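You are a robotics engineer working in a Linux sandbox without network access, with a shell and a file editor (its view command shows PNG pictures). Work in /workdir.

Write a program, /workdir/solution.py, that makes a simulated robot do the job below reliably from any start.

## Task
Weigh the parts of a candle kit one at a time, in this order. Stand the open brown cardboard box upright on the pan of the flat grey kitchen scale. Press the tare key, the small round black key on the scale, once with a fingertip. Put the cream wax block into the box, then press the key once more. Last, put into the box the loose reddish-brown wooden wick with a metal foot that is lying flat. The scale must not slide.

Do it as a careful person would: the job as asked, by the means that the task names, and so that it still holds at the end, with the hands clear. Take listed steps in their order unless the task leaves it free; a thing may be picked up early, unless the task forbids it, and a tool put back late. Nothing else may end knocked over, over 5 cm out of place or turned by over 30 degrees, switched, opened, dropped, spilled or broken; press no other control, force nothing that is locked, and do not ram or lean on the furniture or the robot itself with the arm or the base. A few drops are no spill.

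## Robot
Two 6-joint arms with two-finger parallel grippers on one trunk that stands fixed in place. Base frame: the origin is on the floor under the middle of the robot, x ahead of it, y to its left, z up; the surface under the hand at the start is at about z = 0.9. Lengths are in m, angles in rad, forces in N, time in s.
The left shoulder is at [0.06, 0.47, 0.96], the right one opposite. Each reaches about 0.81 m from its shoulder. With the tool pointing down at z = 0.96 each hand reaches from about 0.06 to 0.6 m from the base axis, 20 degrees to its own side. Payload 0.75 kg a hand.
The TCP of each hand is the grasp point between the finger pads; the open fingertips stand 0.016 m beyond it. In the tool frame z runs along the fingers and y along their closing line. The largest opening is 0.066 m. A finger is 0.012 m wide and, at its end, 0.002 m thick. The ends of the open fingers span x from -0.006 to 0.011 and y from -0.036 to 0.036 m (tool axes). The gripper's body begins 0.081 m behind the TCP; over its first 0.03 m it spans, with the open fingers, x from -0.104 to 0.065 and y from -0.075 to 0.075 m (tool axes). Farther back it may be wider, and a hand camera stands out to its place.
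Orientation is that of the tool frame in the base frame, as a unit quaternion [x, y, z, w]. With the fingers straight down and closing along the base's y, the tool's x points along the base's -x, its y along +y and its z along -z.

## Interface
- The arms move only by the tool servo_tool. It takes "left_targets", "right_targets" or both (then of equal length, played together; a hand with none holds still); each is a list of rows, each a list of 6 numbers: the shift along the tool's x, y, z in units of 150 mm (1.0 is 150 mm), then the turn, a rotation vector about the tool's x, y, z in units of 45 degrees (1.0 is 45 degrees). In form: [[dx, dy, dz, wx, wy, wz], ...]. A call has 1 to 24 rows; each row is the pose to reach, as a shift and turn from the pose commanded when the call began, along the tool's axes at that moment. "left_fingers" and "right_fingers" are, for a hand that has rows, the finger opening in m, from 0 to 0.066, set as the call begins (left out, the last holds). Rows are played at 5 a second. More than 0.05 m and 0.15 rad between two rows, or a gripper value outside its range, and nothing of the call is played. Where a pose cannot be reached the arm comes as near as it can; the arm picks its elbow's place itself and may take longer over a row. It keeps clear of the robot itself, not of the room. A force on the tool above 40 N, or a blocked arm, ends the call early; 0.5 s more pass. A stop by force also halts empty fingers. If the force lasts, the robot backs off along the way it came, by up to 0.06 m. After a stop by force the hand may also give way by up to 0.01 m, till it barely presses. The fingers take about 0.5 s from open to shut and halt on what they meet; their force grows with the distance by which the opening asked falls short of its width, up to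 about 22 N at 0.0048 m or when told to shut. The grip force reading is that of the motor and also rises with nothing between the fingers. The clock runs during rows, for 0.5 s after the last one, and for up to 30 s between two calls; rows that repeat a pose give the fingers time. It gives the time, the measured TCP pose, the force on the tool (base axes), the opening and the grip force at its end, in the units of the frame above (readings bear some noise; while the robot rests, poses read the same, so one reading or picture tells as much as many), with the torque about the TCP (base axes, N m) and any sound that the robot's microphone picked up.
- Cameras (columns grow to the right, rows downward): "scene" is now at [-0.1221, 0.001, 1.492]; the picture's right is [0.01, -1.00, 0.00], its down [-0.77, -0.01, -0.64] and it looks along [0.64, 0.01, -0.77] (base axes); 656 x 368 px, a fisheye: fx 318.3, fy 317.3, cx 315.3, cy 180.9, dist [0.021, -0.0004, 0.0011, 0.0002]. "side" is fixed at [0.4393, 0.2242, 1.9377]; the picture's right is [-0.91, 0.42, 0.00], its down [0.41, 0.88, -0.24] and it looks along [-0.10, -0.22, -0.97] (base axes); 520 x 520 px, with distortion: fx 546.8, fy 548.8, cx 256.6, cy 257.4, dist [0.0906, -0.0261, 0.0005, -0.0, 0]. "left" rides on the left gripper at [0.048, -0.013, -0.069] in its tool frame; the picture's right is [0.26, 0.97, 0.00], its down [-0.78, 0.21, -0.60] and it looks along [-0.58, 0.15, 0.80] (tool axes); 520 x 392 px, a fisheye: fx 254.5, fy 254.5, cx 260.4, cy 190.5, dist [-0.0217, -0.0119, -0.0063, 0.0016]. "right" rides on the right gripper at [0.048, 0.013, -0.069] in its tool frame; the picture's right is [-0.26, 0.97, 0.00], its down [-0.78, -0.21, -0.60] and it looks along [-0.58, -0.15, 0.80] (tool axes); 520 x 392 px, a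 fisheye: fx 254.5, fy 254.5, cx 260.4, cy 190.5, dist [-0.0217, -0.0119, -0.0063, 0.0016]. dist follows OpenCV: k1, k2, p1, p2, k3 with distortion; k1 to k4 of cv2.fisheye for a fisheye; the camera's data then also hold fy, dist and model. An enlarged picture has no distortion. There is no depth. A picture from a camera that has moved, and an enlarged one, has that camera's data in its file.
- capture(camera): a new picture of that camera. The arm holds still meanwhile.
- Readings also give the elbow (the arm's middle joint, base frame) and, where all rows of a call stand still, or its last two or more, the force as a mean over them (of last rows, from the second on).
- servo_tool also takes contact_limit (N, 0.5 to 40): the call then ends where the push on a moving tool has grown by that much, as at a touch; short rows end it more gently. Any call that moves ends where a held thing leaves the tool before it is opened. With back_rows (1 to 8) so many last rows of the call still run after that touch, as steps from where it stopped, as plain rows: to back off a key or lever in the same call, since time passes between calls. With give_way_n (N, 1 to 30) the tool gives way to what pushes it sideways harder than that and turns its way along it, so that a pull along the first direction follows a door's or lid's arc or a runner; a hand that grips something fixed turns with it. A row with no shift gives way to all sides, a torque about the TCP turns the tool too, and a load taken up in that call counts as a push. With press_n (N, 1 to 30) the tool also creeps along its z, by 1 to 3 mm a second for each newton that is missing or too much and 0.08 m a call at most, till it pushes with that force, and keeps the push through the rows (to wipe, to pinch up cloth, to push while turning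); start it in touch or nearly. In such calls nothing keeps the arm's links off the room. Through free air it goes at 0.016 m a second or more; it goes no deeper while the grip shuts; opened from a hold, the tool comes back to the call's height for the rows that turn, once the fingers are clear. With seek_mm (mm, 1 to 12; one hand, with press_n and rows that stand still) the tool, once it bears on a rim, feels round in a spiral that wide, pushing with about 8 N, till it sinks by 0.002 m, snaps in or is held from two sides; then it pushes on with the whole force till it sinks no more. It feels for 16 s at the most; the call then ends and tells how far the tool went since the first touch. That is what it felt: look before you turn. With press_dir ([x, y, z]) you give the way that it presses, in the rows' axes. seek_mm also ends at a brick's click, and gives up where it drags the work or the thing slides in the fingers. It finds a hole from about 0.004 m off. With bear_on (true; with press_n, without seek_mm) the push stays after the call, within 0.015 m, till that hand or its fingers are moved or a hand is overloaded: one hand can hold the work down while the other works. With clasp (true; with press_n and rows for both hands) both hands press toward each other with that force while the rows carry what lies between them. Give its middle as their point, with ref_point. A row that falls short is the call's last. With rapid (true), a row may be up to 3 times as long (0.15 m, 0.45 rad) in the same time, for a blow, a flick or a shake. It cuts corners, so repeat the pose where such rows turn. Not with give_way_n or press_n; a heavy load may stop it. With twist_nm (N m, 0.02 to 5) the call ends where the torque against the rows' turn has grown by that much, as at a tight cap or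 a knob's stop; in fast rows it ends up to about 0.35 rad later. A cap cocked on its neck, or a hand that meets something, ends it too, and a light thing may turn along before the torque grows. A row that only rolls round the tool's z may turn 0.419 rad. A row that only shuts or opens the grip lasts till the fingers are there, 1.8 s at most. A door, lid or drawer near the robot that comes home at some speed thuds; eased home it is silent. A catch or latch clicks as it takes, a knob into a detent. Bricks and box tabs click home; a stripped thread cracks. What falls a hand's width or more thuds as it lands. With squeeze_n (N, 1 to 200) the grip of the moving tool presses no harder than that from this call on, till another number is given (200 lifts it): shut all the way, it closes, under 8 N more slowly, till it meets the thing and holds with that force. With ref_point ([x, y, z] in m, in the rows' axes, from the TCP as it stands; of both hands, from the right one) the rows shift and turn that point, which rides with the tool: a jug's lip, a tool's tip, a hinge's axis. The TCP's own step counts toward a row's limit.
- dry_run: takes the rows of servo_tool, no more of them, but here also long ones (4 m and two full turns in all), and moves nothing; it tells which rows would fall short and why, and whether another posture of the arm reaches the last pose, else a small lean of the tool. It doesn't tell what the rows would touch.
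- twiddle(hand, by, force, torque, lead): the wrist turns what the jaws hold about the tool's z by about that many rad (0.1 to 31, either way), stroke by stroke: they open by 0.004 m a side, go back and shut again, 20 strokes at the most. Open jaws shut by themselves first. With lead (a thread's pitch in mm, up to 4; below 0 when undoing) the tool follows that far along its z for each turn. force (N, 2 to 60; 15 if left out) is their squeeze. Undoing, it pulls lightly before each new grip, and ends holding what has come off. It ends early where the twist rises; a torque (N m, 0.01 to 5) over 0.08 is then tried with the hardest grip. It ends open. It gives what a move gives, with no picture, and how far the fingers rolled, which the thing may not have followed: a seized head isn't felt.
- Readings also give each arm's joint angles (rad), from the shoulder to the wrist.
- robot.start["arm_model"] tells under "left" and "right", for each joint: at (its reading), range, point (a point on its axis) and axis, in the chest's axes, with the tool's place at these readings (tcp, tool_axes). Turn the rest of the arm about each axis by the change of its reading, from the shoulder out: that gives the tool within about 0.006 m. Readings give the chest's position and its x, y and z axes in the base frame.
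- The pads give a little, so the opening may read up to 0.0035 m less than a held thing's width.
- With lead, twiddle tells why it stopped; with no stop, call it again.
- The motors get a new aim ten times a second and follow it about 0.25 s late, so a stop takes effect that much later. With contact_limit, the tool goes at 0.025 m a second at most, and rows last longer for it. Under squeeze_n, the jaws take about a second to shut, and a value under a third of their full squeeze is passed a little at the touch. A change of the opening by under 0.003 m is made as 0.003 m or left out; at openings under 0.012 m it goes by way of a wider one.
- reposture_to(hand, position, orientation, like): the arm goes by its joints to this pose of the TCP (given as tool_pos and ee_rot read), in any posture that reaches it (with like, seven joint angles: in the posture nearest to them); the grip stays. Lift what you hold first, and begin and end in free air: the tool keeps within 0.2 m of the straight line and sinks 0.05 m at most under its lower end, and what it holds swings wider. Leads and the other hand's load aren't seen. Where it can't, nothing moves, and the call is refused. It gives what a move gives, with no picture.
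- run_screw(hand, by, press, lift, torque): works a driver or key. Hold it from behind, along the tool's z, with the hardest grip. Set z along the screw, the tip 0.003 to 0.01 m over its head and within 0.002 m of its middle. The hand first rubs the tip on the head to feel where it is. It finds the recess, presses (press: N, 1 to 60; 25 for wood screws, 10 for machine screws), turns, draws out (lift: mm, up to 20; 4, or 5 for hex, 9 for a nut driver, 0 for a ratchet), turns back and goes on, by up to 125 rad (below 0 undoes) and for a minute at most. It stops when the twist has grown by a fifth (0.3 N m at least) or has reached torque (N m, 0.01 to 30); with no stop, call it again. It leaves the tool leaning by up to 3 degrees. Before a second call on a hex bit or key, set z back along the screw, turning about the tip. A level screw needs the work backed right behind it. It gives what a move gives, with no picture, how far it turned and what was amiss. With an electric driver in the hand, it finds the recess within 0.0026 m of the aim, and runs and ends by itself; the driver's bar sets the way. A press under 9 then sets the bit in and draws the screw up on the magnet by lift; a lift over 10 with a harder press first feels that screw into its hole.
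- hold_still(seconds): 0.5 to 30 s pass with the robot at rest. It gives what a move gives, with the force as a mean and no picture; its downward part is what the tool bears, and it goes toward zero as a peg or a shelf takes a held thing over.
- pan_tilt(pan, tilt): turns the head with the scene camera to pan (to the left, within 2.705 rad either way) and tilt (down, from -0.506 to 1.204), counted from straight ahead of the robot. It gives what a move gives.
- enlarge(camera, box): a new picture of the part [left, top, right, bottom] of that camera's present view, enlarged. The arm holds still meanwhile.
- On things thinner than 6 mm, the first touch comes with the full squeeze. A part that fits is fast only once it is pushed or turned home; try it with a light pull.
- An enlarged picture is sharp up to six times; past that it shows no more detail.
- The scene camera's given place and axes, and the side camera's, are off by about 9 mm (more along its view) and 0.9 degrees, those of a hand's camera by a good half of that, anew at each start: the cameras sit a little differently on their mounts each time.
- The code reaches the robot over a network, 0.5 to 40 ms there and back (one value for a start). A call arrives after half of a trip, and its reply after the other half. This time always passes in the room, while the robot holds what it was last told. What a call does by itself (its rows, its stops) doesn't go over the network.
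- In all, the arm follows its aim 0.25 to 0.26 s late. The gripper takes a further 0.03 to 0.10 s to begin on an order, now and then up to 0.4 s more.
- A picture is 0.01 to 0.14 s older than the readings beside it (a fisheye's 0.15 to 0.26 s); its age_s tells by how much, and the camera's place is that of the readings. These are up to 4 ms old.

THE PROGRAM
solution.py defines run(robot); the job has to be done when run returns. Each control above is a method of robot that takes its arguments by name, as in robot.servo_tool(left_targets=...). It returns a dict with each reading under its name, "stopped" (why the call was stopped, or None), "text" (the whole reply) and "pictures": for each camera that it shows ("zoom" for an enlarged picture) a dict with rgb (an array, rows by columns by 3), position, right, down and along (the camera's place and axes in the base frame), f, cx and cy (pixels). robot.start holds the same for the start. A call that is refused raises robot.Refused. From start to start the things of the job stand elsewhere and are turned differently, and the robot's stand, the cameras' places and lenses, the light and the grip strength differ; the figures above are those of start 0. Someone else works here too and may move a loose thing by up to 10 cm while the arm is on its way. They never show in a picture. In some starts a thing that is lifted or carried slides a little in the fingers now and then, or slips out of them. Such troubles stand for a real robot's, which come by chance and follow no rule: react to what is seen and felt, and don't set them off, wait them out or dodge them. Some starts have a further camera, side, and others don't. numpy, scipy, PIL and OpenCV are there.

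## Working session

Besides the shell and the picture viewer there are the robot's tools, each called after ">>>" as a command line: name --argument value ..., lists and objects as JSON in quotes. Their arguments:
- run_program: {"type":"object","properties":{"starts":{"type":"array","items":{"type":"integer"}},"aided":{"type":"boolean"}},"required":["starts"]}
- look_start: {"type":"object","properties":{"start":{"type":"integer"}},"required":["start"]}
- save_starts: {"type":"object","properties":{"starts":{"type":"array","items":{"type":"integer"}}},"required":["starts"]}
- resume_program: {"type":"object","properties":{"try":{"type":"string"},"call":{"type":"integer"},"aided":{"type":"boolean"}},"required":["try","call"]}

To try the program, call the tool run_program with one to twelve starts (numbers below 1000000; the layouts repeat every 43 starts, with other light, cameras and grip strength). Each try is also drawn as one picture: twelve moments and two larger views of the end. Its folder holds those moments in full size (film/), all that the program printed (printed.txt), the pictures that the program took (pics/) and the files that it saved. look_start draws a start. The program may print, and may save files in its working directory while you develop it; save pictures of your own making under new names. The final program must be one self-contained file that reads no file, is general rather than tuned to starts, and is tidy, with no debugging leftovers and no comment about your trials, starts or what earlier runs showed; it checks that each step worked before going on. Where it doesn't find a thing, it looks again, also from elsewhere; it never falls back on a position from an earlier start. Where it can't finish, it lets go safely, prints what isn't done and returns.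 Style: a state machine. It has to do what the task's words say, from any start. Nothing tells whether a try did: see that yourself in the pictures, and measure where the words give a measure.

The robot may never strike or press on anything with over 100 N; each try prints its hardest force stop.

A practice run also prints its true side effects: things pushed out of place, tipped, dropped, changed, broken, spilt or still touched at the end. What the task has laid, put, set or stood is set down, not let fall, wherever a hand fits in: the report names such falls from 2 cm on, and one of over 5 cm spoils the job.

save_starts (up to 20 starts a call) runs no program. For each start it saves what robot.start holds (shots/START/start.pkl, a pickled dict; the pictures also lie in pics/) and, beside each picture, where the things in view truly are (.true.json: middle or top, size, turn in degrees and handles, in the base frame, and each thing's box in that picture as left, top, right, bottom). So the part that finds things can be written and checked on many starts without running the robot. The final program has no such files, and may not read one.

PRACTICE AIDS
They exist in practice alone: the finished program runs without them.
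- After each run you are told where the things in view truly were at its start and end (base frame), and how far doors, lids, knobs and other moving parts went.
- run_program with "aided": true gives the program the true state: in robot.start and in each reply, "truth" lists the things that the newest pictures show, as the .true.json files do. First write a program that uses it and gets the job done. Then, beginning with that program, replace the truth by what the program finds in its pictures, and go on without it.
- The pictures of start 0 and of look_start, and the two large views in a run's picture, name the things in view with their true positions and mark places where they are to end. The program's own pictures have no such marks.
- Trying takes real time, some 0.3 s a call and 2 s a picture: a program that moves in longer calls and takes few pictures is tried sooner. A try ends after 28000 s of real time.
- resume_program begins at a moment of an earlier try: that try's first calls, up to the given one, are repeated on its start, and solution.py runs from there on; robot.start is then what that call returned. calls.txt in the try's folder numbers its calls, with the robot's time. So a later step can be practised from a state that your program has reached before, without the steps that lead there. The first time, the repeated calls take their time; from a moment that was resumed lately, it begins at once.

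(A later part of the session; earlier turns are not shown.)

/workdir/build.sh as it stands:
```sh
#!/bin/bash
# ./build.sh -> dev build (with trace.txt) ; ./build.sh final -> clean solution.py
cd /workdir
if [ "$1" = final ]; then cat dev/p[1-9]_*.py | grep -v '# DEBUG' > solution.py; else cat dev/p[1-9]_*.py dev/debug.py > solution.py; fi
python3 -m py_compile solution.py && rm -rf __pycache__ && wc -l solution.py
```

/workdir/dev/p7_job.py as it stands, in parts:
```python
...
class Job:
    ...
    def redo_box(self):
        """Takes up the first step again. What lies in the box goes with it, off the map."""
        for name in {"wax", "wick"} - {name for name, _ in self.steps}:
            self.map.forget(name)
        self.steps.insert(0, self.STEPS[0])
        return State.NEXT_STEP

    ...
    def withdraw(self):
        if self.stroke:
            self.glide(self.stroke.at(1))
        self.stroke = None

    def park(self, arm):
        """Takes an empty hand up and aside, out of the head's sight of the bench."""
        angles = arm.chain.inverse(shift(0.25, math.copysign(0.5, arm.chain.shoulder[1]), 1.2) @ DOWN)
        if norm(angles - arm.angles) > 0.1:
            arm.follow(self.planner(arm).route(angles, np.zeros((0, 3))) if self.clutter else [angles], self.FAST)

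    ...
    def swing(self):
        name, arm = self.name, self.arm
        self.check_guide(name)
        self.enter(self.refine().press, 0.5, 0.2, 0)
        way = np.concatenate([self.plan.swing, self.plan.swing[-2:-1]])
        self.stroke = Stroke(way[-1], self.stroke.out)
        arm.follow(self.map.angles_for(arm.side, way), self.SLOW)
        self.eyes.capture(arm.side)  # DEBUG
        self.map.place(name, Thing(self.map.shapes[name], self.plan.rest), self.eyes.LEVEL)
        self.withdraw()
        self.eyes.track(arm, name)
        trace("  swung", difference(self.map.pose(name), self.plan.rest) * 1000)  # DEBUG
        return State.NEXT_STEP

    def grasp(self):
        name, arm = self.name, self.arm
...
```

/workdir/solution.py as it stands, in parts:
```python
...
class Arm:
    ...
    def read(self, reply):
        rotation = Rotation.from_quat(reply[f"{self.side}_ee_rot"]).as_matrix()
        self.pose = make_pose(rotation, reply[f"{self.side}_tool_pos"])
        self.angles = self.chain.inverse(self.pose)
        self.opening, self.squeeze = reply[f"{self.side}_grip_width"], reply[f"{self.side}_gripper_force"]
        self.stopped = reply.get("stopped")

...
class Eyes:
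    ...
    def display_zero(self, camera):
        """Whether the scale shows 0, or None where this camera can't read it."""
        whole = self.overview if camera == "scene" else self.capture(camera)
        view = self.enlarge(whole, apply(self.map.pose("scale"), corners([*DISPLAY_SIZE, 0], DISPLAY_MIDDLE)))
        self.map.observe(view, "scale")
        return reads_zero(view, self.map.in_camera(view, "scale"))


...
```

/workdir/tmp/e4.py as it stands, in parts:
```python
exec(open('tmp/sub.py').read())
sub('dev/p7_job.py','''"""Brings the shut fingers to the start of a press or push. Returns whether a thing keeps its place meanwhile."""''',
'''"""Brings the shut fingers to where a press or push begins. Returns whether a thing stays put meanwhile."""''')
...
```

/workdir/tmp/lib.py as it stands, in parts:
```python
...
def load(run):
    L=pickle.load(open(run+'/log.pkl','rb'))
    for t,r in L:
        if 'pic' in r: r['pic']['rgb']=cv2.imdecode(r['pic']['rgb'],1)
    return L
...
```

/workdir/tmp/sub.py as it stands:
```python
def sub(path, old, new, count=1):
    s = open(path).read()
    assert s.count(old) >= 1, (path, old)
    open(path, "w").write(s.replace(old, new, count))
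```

View /workdir/tmp/m.png

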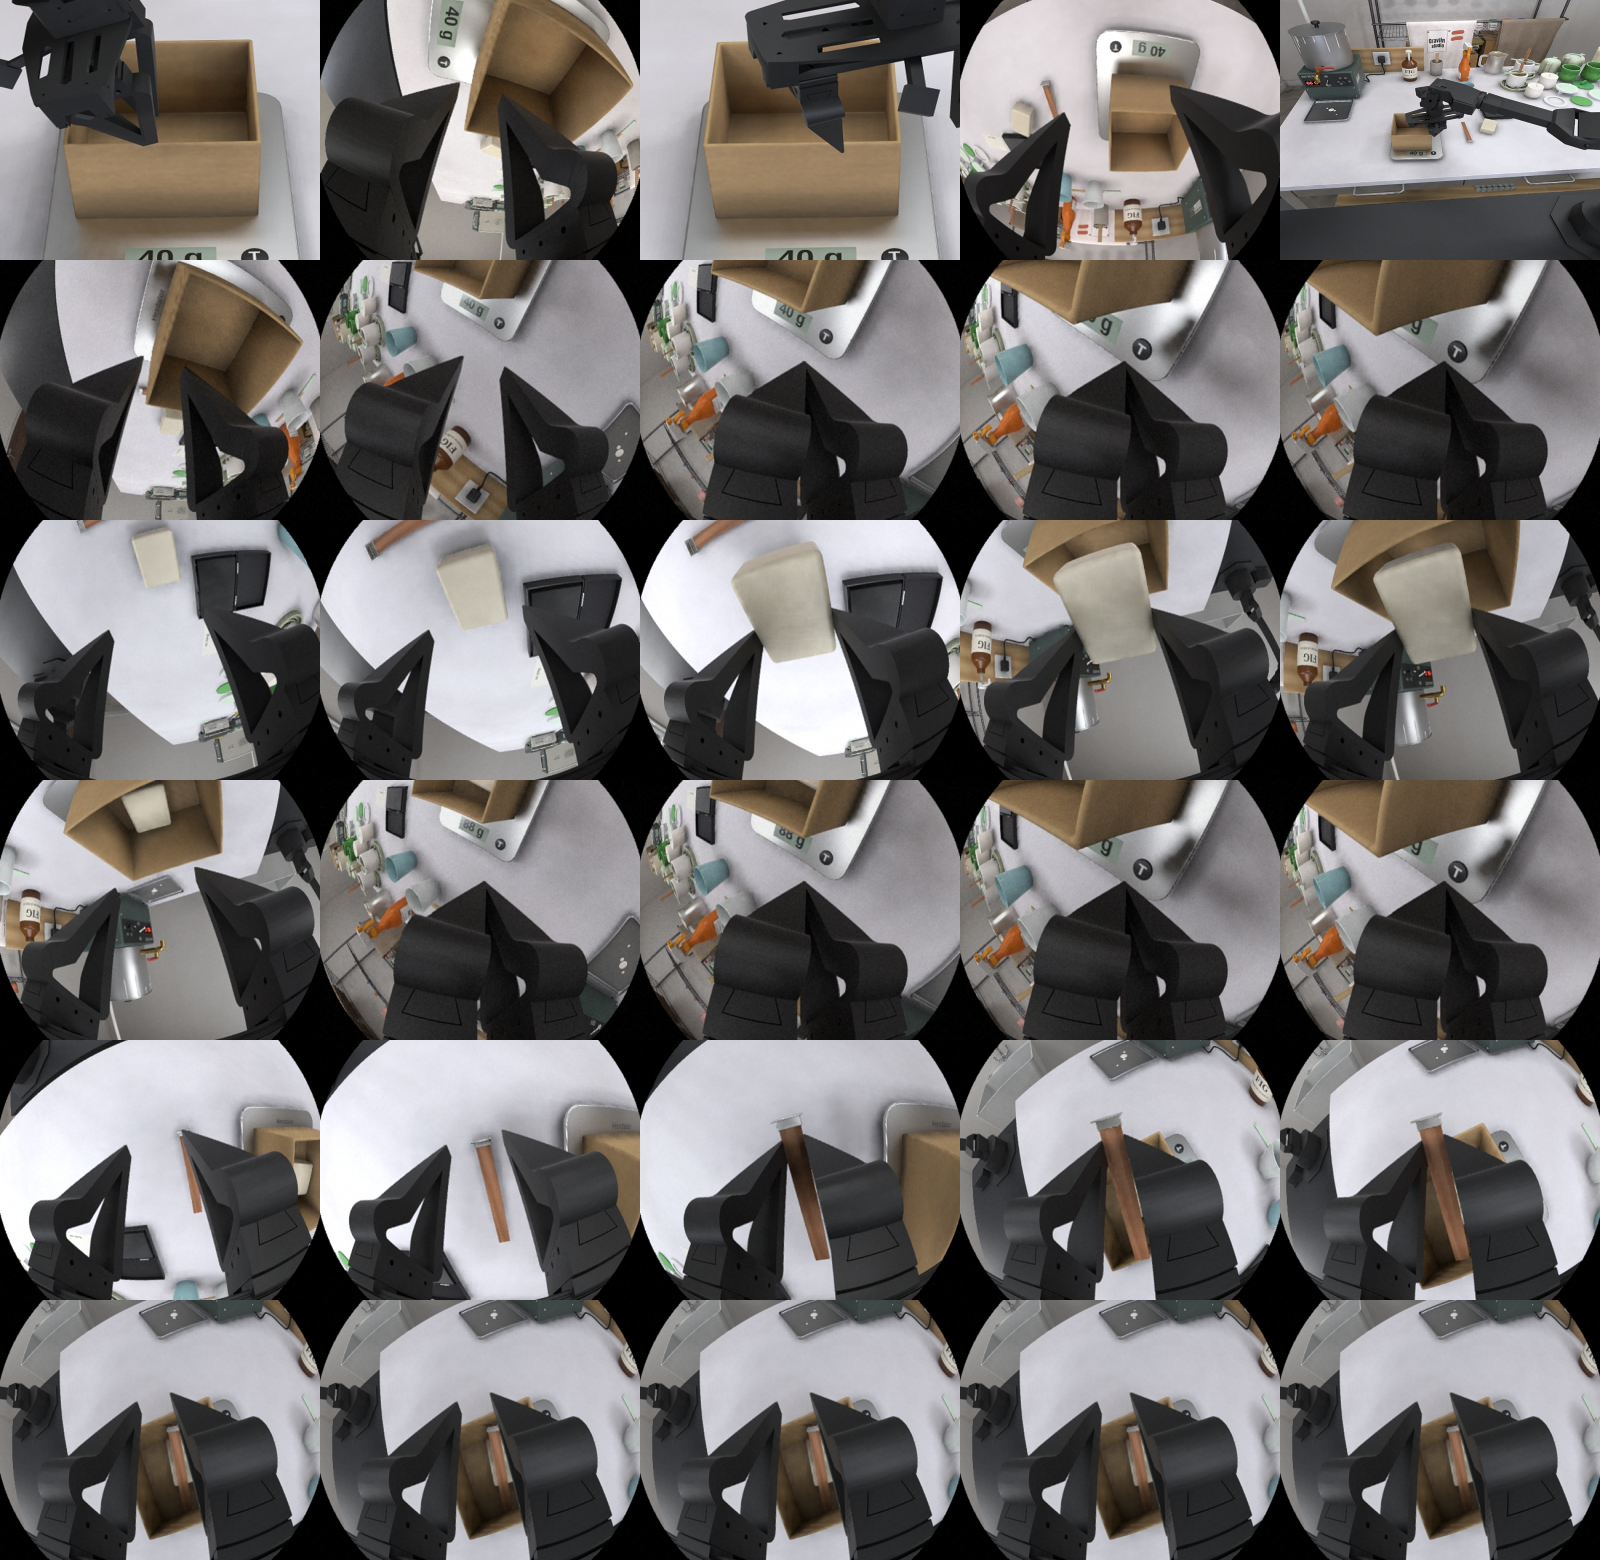

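View /workdir/runs/033_start209/film.png

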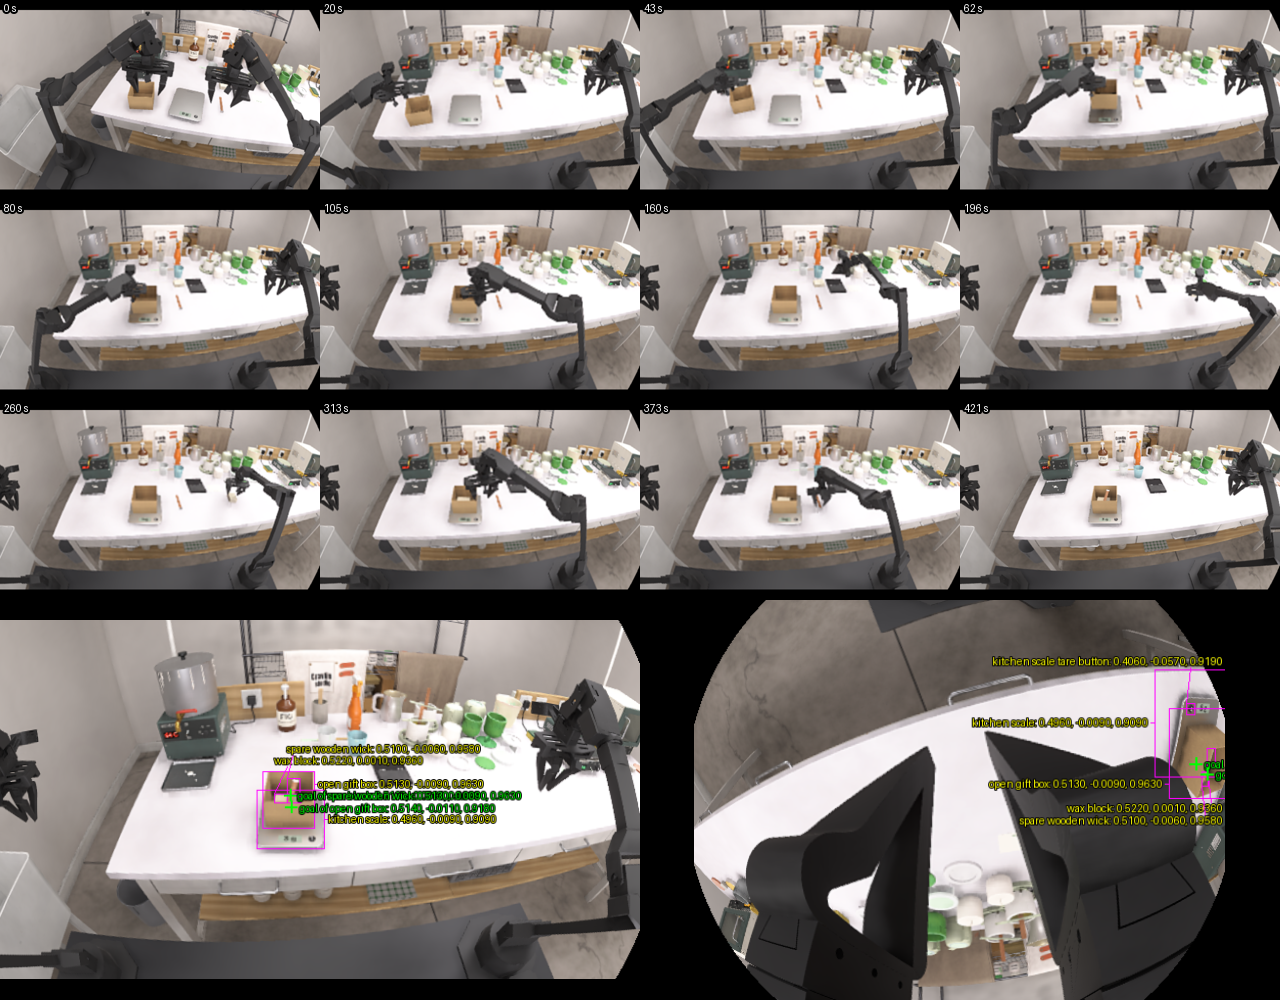

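```bash
cd /workdir && cat > tmp/e5.py <<'EOF'
exec(open('tmp/sub.py').read())
j='dev/p7_job.py'
sub(j,'''        self.withdraw()
        if zero is None:
            self.park(arm)
''','''        self.withdraw()
        if zero is None:
            zero = self.eyes.display_zero(arm.side)
        if zero is None:
            self.park(arm)
''')
sub(j,'''        for name in {"wax", "wick"} - {name for name, _ in self.steps}:
''','''        print("The box no longer stands within the pan")
        for name in {"wax", "wick"} - {name for name, _ in self.steps}:
''')
EOF
python3 tmp/e5.py && cat dev/x_resume.py && cat tmp/mv_test.py | head -40 && ./build.sh && cat dev/x_resume.py >> solution.py
```

```text
# dev only: resume with the things taken from the truth; SKIP steps are done
SKIP = 2
def _survey(self):
    for arm in self.arms.values():
        self.park(arm)
    self.eyes = Eyes(self.robot, self.map)
    view = self.eyes.bench_view()
    th = _S["truth"]
    t = th["kitchen scale"]
    self.map.place("scale", Thing(SHAPES["scale"][0], shift(*t["centre"][:2], TABLE) @ turn("z", math.radians(t["yaw"]))), Eyes.LEVEL)
    self.map.observe(self.eyes.close_up("scale"), "scale")
    for name in ("box", "wax", "wick"):
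        self.eyes.find(name, view)
    self.clutter = Clutter(view, self.map.camera(view), self.map.things().values())
    self.steps = self.steps[SKIP:]
    return State.NEXT_STEP
Job.survey = _survey
import sys
a=sys.argv; __name__='x'; exec(open('tmp/plan_test.py').read())
what=a[1]
for s in map(int,a[2:]):
    M,C,arms=setup(s,what); rng=np.random.default_rng(s); T0=M.pose(what); sh=SHAPES[what][0]; out=[]
    while len(out)<4:
        d,b=rng.uniform(.05,.1),rng.uniform(0,2*math.pi); T=moved(T0,[d*math.cos(b),d*math.sin(b),0])@turn('z',rng.uniform(-.12,.12))
        P=Planner(M,C,arms['left'])
        if clearance(T,sh.points,P.others(what))<0.005: continue
        M.place(what,Thing(sh,T),np.ones(6))
        def build(pl,p): return pl.take(what,T,p)[0],{}
        r=min((Plan(Planner(M,C,x),build,Planner.GRIPS[what]) for x in arms.values() if norm(T[:3,3]-x.chain.shoulder)<.85),key=lambda p:p.cost)
        out.append(f"{r.cost:.0f}"+(f"@{T[0,3]:.3f},{T[1,3]:.3f},{math.degrees(heading(T)):.0f}" if r.cost>18 else ""))
    print(s,' '.join(out),flush=True)
1880 solution.py
```

>>> resume_program --try "runs/029_start155" --call 74 --aided true

```text
start 155: the program ran to its end; ended at 488 s after 143 calls; force stops 0; side effects: none; picture: runs/034_start155/film.png
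truly, at the start (base frame, m): open gift box middle [0.375, 0.122, 0.945], turned -73.0 degrees; kitchen scale pan top [0.566, -0.083, 0.918], turned -83.0 degrees; kitchen scale tare button middle [0.469, -0.15, 0.919], slid to -0.0 (shut 0.0, open 0.002); wax block middle [0.649, -0.267, 0.914], turned -61.0 degrees; spare wooden wick middle [0.494, -0.25, 0.904], turned -90.0 degrees; kitchen scale middle [0.548, -0.085, 0.909], turned -83.0 degrees
truly, at the end (base frame, m): open gift box middle [0.569, -0.082, 0.963], turned -84.0 degrees; kitchen scale pan top [0.566, -0.083, 0.918], turned -83.0 degrees; kitchen scale tare button middle [0.469, -0.15, 0.919], slid to -0.0 (shut 0.0, open 0.002); wax block middle [0.582, -0.078, 0.936], turned -171.0 degrees; spare wooden wick middle [0.565, -0.092, 0.96], turned 99.0 degrees; kitchen scale middle [0.548, -0.085, 0.909], turned -83.0 degrees
truly, parts that move: kitchen scale tare button slides from 0 (shut) to 2 (open) mm: -0 at the start, -0 to 2 on the way, -0 at the end; ink pad lid turns from 0 (shut) to 180 (open) degrees: 180 at the start, 180 to 180 on the way, 180 at the end; small spray bottle trigger turns from 0 (shut) to 20 (open) degrees: -0 at the start, -0 to -0 on the way, -0 at the end; mould drawer slides from 0 (shut) to 360 (open) mm: 0 at the start, 0 to 0 on the way, 0 at the end; fragrance pump slides from 0 (shut) to 13 (open) mm: -0 at the start, -0 to -0 on the way, -0 at the end; wick drawer slides from 0 (shut) to 360 (open) mm: 0 at the start, 0 to 0 on the way, 0 at the end; melter heat dial turns from 0 (shut) to 180 (open) degrees: 0 at the start, 0 to 0 on the way, 0 at the end; wax tap turns from 0 (shut) to 90 (open) degrees: 0 at the start, 0 to 0 on the way, 0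 at the end
Setback in CARRY: the right arm was stopped (stopped in row 6 (right hand): the held thing left the tool; the commanded pose is now the measured one)
Setback in CARRY: the wax is not in the hand
Done: put the wax into the box
Done: tare the wax
Done: put the wick into the box
```

```bash
cd /workdir && python3 tmp/sm.py runs/034_* | cut -c1-700; grep -E 'plan|refined|swung|MOVED|else|SETBACK|^==' runs/034_start155/trace.txt | cut -c1-200 | head -50
```

```text
034_start155 AP.wax:r12.6/38 MOVED@L36 SWING wax wax [-4. 67. 0.] tilt 0 AP.wax:r8.4/52/31 f12 CA.wax:r2.3/32 f12 [L71 45 stopped in row 6 (right hand): the held thing left the tool; the commanded pose is now the measured one []] [L72 CARRY wax: the right arm was stopped (stopped in row 6 (right h] unseen@L77 [L78 CARRY wax: the wax is not in the hand ] AP.wax:r5.6/36/32 f14 CA.wax:r2.3/33 f14 ds=F AI.key:r0.0/5 dr=F click MOVED@L171 PRESS_KEY key box [1. 0. 0.] tilt 0 dr=T AP.wick:r2.1/16/52 f14 CA.wick:r1.9/51 f14 ds=F
   miss xy90 1 z90 4 zmax 8 pan ['8.7 4.'] nofit {'wax': 1, 'wick': 1}
== SURVEY box
== NEXT_STEP wax
== APPROACH wax
  else right cost 100.4 take tilt 53 put tilt 53 RELAY 0.526 0.024 0.018 -0.872 0.35 0.35 0. 0.49 -0.55 0. 1.252 0. 0. 0.008 swing 12.6
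  plan right cost 12.6 press tilt 38 SWING 2.019 1. 0.015 0.074 0.052 0.669 -1.483 -0.407 0.258 1.303 0.019 0.018 0.833 0.144 -0.085 -0.177
  refined right cost 12.8 press tilt 39 SWING 2.123 0.999 0.014 0.075 0.069 0.672 -1.488 -0.437 0.246 1.314 0.021 0.018 0.833 0.14 -0.09 -0.188
== SWING wax
  refined right cost 12.7 press tilt 38 SWING 2.121 1. 0.014 0.074 0.07 0.663 -1.488 -0.494 0.269 1.301 0.02 0.018 0.826 0.14 -0.091 -0.168
  MOVED 24 wax block [-4. 67.  0.] tilt 0
  swung [ -0.3   3.1   0.    0.9  -0.9 -74.8]
== NEXT_STEP wax
== APPROACH wax
  plan right cost 8.4 take tilt 52 put tilt 31 fall 12 1.795 0.015 0.011 0.902 0.044 -0.066 -0.356 -0.004 -0.014 0. 1.584 -0.358 -0.031 -0.505
== GRASP wax
  refined right cost 7.3 take tilt 51 put tilt 31 fall 13 1.919 0.016 0.011 0.883 0.059 -0.03 -0.275 0. -0.014 0. 1.6 -0.345 -0.071 -0.489
  refined right cost 7.6 take tilt 51 put tilt 31 fall 13 1.882 0.016 0.011 0.884 0.069 -0.039 -0.279 0.002 -0.013 0. 1.622 -0.345 -0.088 -0.475
== CARRY wax
  MOVED 43 wax block [-11. -12.  46.] tilt 0
  plan right cost 2.3 put tilt 32 fall 12 0.001 -0.013 0. 1.602 -0.326 -0.069 -0.475
SETBACK the right arm was stopped (stopped in row 6 (right hand): the held thing left the tool; the commanded pose is now the measured one) 
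== RECOVER wax
== CARRY wax
  MOVED 46 wax block [-28. -49. -46.] tilt 0
SETBACK the wax is not in the hand 
== RECOVER wax
== NEXT_STEP wax
== SEARCH wax
== NEXT_STEP wax
== APPROACH wax
  plan right cost 5.6 take tilt 36 put tilt 32 fall 14 0.015 -0.005 0.016 -0.625 -0.047 -0.079 -0.056 0.001 -0.012 0.01 -1.492 0.061 0.066 -0.353
== GRASP wax
  refined right cost 5.7 take tilt 35 put tilt 33 fall 15 0.005 -0.004 0.016 -0.608 -0.074 -0.086 -0.085 0. -0.012 0.011 -1.482 0.03 0.077 -0.36
  refined right cost 5.6 take tilt 34 put tilt 32 fall 14 0.007 -0.006 0.016 -0.584 -0.08 -0.083 -0.12 0. -0.013 0.011 -1.485 0.011 0.081 -0.365
== CARRY wax
  MOVED 64 wax block [-8. -1. 46.] tilt 0
  plan right cost 2.3 put tilt 33 fall 14 0.001 -0.013 0.004 -1.522 0.013 0.069 -0.388
  MOVED 68 wax block [-129.  134.   89.] tilt 2
== SET_DOWN wax
  refined right cost 2.5 put tilt 33 fall 15 0.001 -0.011 0.003 -1.539 0.015 0.039 -0.378
  MOVED 72 wax block [ 20.   3. -35.] tilt 2
  refined right cost 3.0 put tilt 32 fall 16 0.003 -0.011 0.004 -1.48 0.066 0.048 -0.347
  MOVED 78 wax block [ 27.   5. -70.] tilt 3
== CHECK_PLACE wax
  MOVED 81 wax block [ 0.  0. -8.] tilt 0
== NEXT_STEP key
== AIM_AT_KEY key
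  plan right cost 0.0 press tilt 5 -0.382 0.092 -0.282 0.014 0.048
  refined right cost 0.0 press tilt 5 -0.388 0.091 -0.279 0.019 0.046
  refined right cost 0.0 press tilt 5 -0.373 0.09 -0.281 -0.001 0.048
== PRESS_KEY key
```

>>> resume_program --try "runs/020_start99" --call 87 --aided true

```text
start 99: the program ran to its end; ended at 448 s after 131 calls; force stops 0; side effects: none; picture: runs/035_start99/film.png
truly, at the start (base frame, m): open gift box middle [0.471, 0.246, 0.945], turned -92.0 degrees; kitchen scale pan top [0.461, -0.028, 0.918], turned -6.0 degrees; kitchen scale tare button middle [0.506, -0.137, 0.919], slid to -0.0 (shut 0.0, open 0.002); wax block middle [0.611, -0.173, 0.914], turned 143.0 degrees; spare wooden wick middle [0.444, -0.2, 0.904], turned -90.0 degrees; kitchen scale middle [0.459, -0.046, 0.909], turned -6.0 degrees; wick drawer middle [0.453, 0.12, 0.775], slid to 0.0 (shut 0.0, open 0.36)
truly, at the end (base frame, m): open gift box middle [0.46, -0.028, 0.963], turned 174.0 degrees; kitchen scale pan top [0.461, -0.028, 0.918], turned -5.0 degrees; kitchen scale tare button middle [0.506, -0.137, 0.919], slid to -0.0 (shut 0.0, open 0.002); wax block middle [0.473, -0.018, 0.936], turned 177.0 degrees; spare wooden wick middle [0.459, -0.036, 0.951], turned 127.0 degrees; kitchen scale middle [0.459, -0.046, 0.909], turned -5.0 degrees; thank-you card middle [0.555, -0.475, 0.9], turned -96.0 degrees; ink pad middle [0.549, -0.345, 0.907], turned -90.0 degrees
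truly, parts that move: kitchen scale tare button slides from 0 (shut) to 2 (open) mm: -0 at the start, -0 to 2 on the way, -0 at the end; wick drawer slides from 0 (shut) to 360 (open) mm: 0 at the start, 0 to 0 on the way, 0 at the end; ink pad lid turns from 0 (shut) to 180 (open) degrees: 180 at the start, 180 to 180 on the way, 180 at the end; small spray bottle trigger turns from 0 (shut) to 20 (open) degrees: -0 at the start, -0 to -0 on the way, -0 at the end; fragrance pump slides from 0 (shut) to 13 (open) mm: -0 at the start, -0 to -0 on the way, -0 at the end; wax tap turns from 0 (shut) to 90 (open) degrees: 0 at the start, 0 to 0 on the way, 0 at the end; melter heat dial turns from 0 (shut) to 180 (open) degrees: 0 at the start, 0 to 0 on the way, 0 at the end; mould drawer slides from 0 (shut) to 360 (open) mm: 0 at the start, 0 to 0 on the way, 0 at the end
Done: put the wax into the box
Done: tare the wax
Done: put the wick into the box
```

```bash
cd /workdir && python3 tmp/sm.py runs/035_* | cut -c1-600; python3 - <<'EOF'
import pickle
rec,_=pickle.load(open('/workdir/runs/035_start99/rec.pkl','rb'))
seen=[]
for r in rec:
    t=r['truth'].get('kitchen scale')
    if t and (not seen or seen[-1][1:]!=(t['centre'],t['yaw'])): seen.append((r['n'],t['centre'],t['yaw']))
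print(seen)
EOF
./build.sh final && python3 tmp/lint.py && cp solution.py tmp/final_v2.py && md5sum solution.py
```

```text
035_start99 SE.wax:r0.3/30 SE.wax:r0.1/25 AP.wax:r13.4/37 MOVED@L63 SWING wax wax [ 29. -17.  0.] tilt 0 AP.wax:r8.3/48/24 f15 CA.wax:r2.1/26 f14 ds=F AI.key:r0.1/9 dr=F click dr=T AP.wick:r1.2/9/46 f11 CA.wick:r0.7/36 f8 ds=F
   miss xy90 2 z90 5 zmax 7 pan ['9.5 6.9'] nofit {'wax': 5}
[(5, [0.459, -0.046, 0.909], -5.0)]
1769 solution.py
unused [('survey', 1567), ('next_step', 1582), ('approach', 1620), ('carry', 1661), ('set_down', 1668), ('check_place', 1680), ('aim_at_key', 1695), ('press_key', 1704), ('recover', 1727), ('finish', 1740), ('give_up', 1750)]
undefined set()
long []
words []
7f92c6d7e87b7f4902f970bdc854e399  solution.py
```

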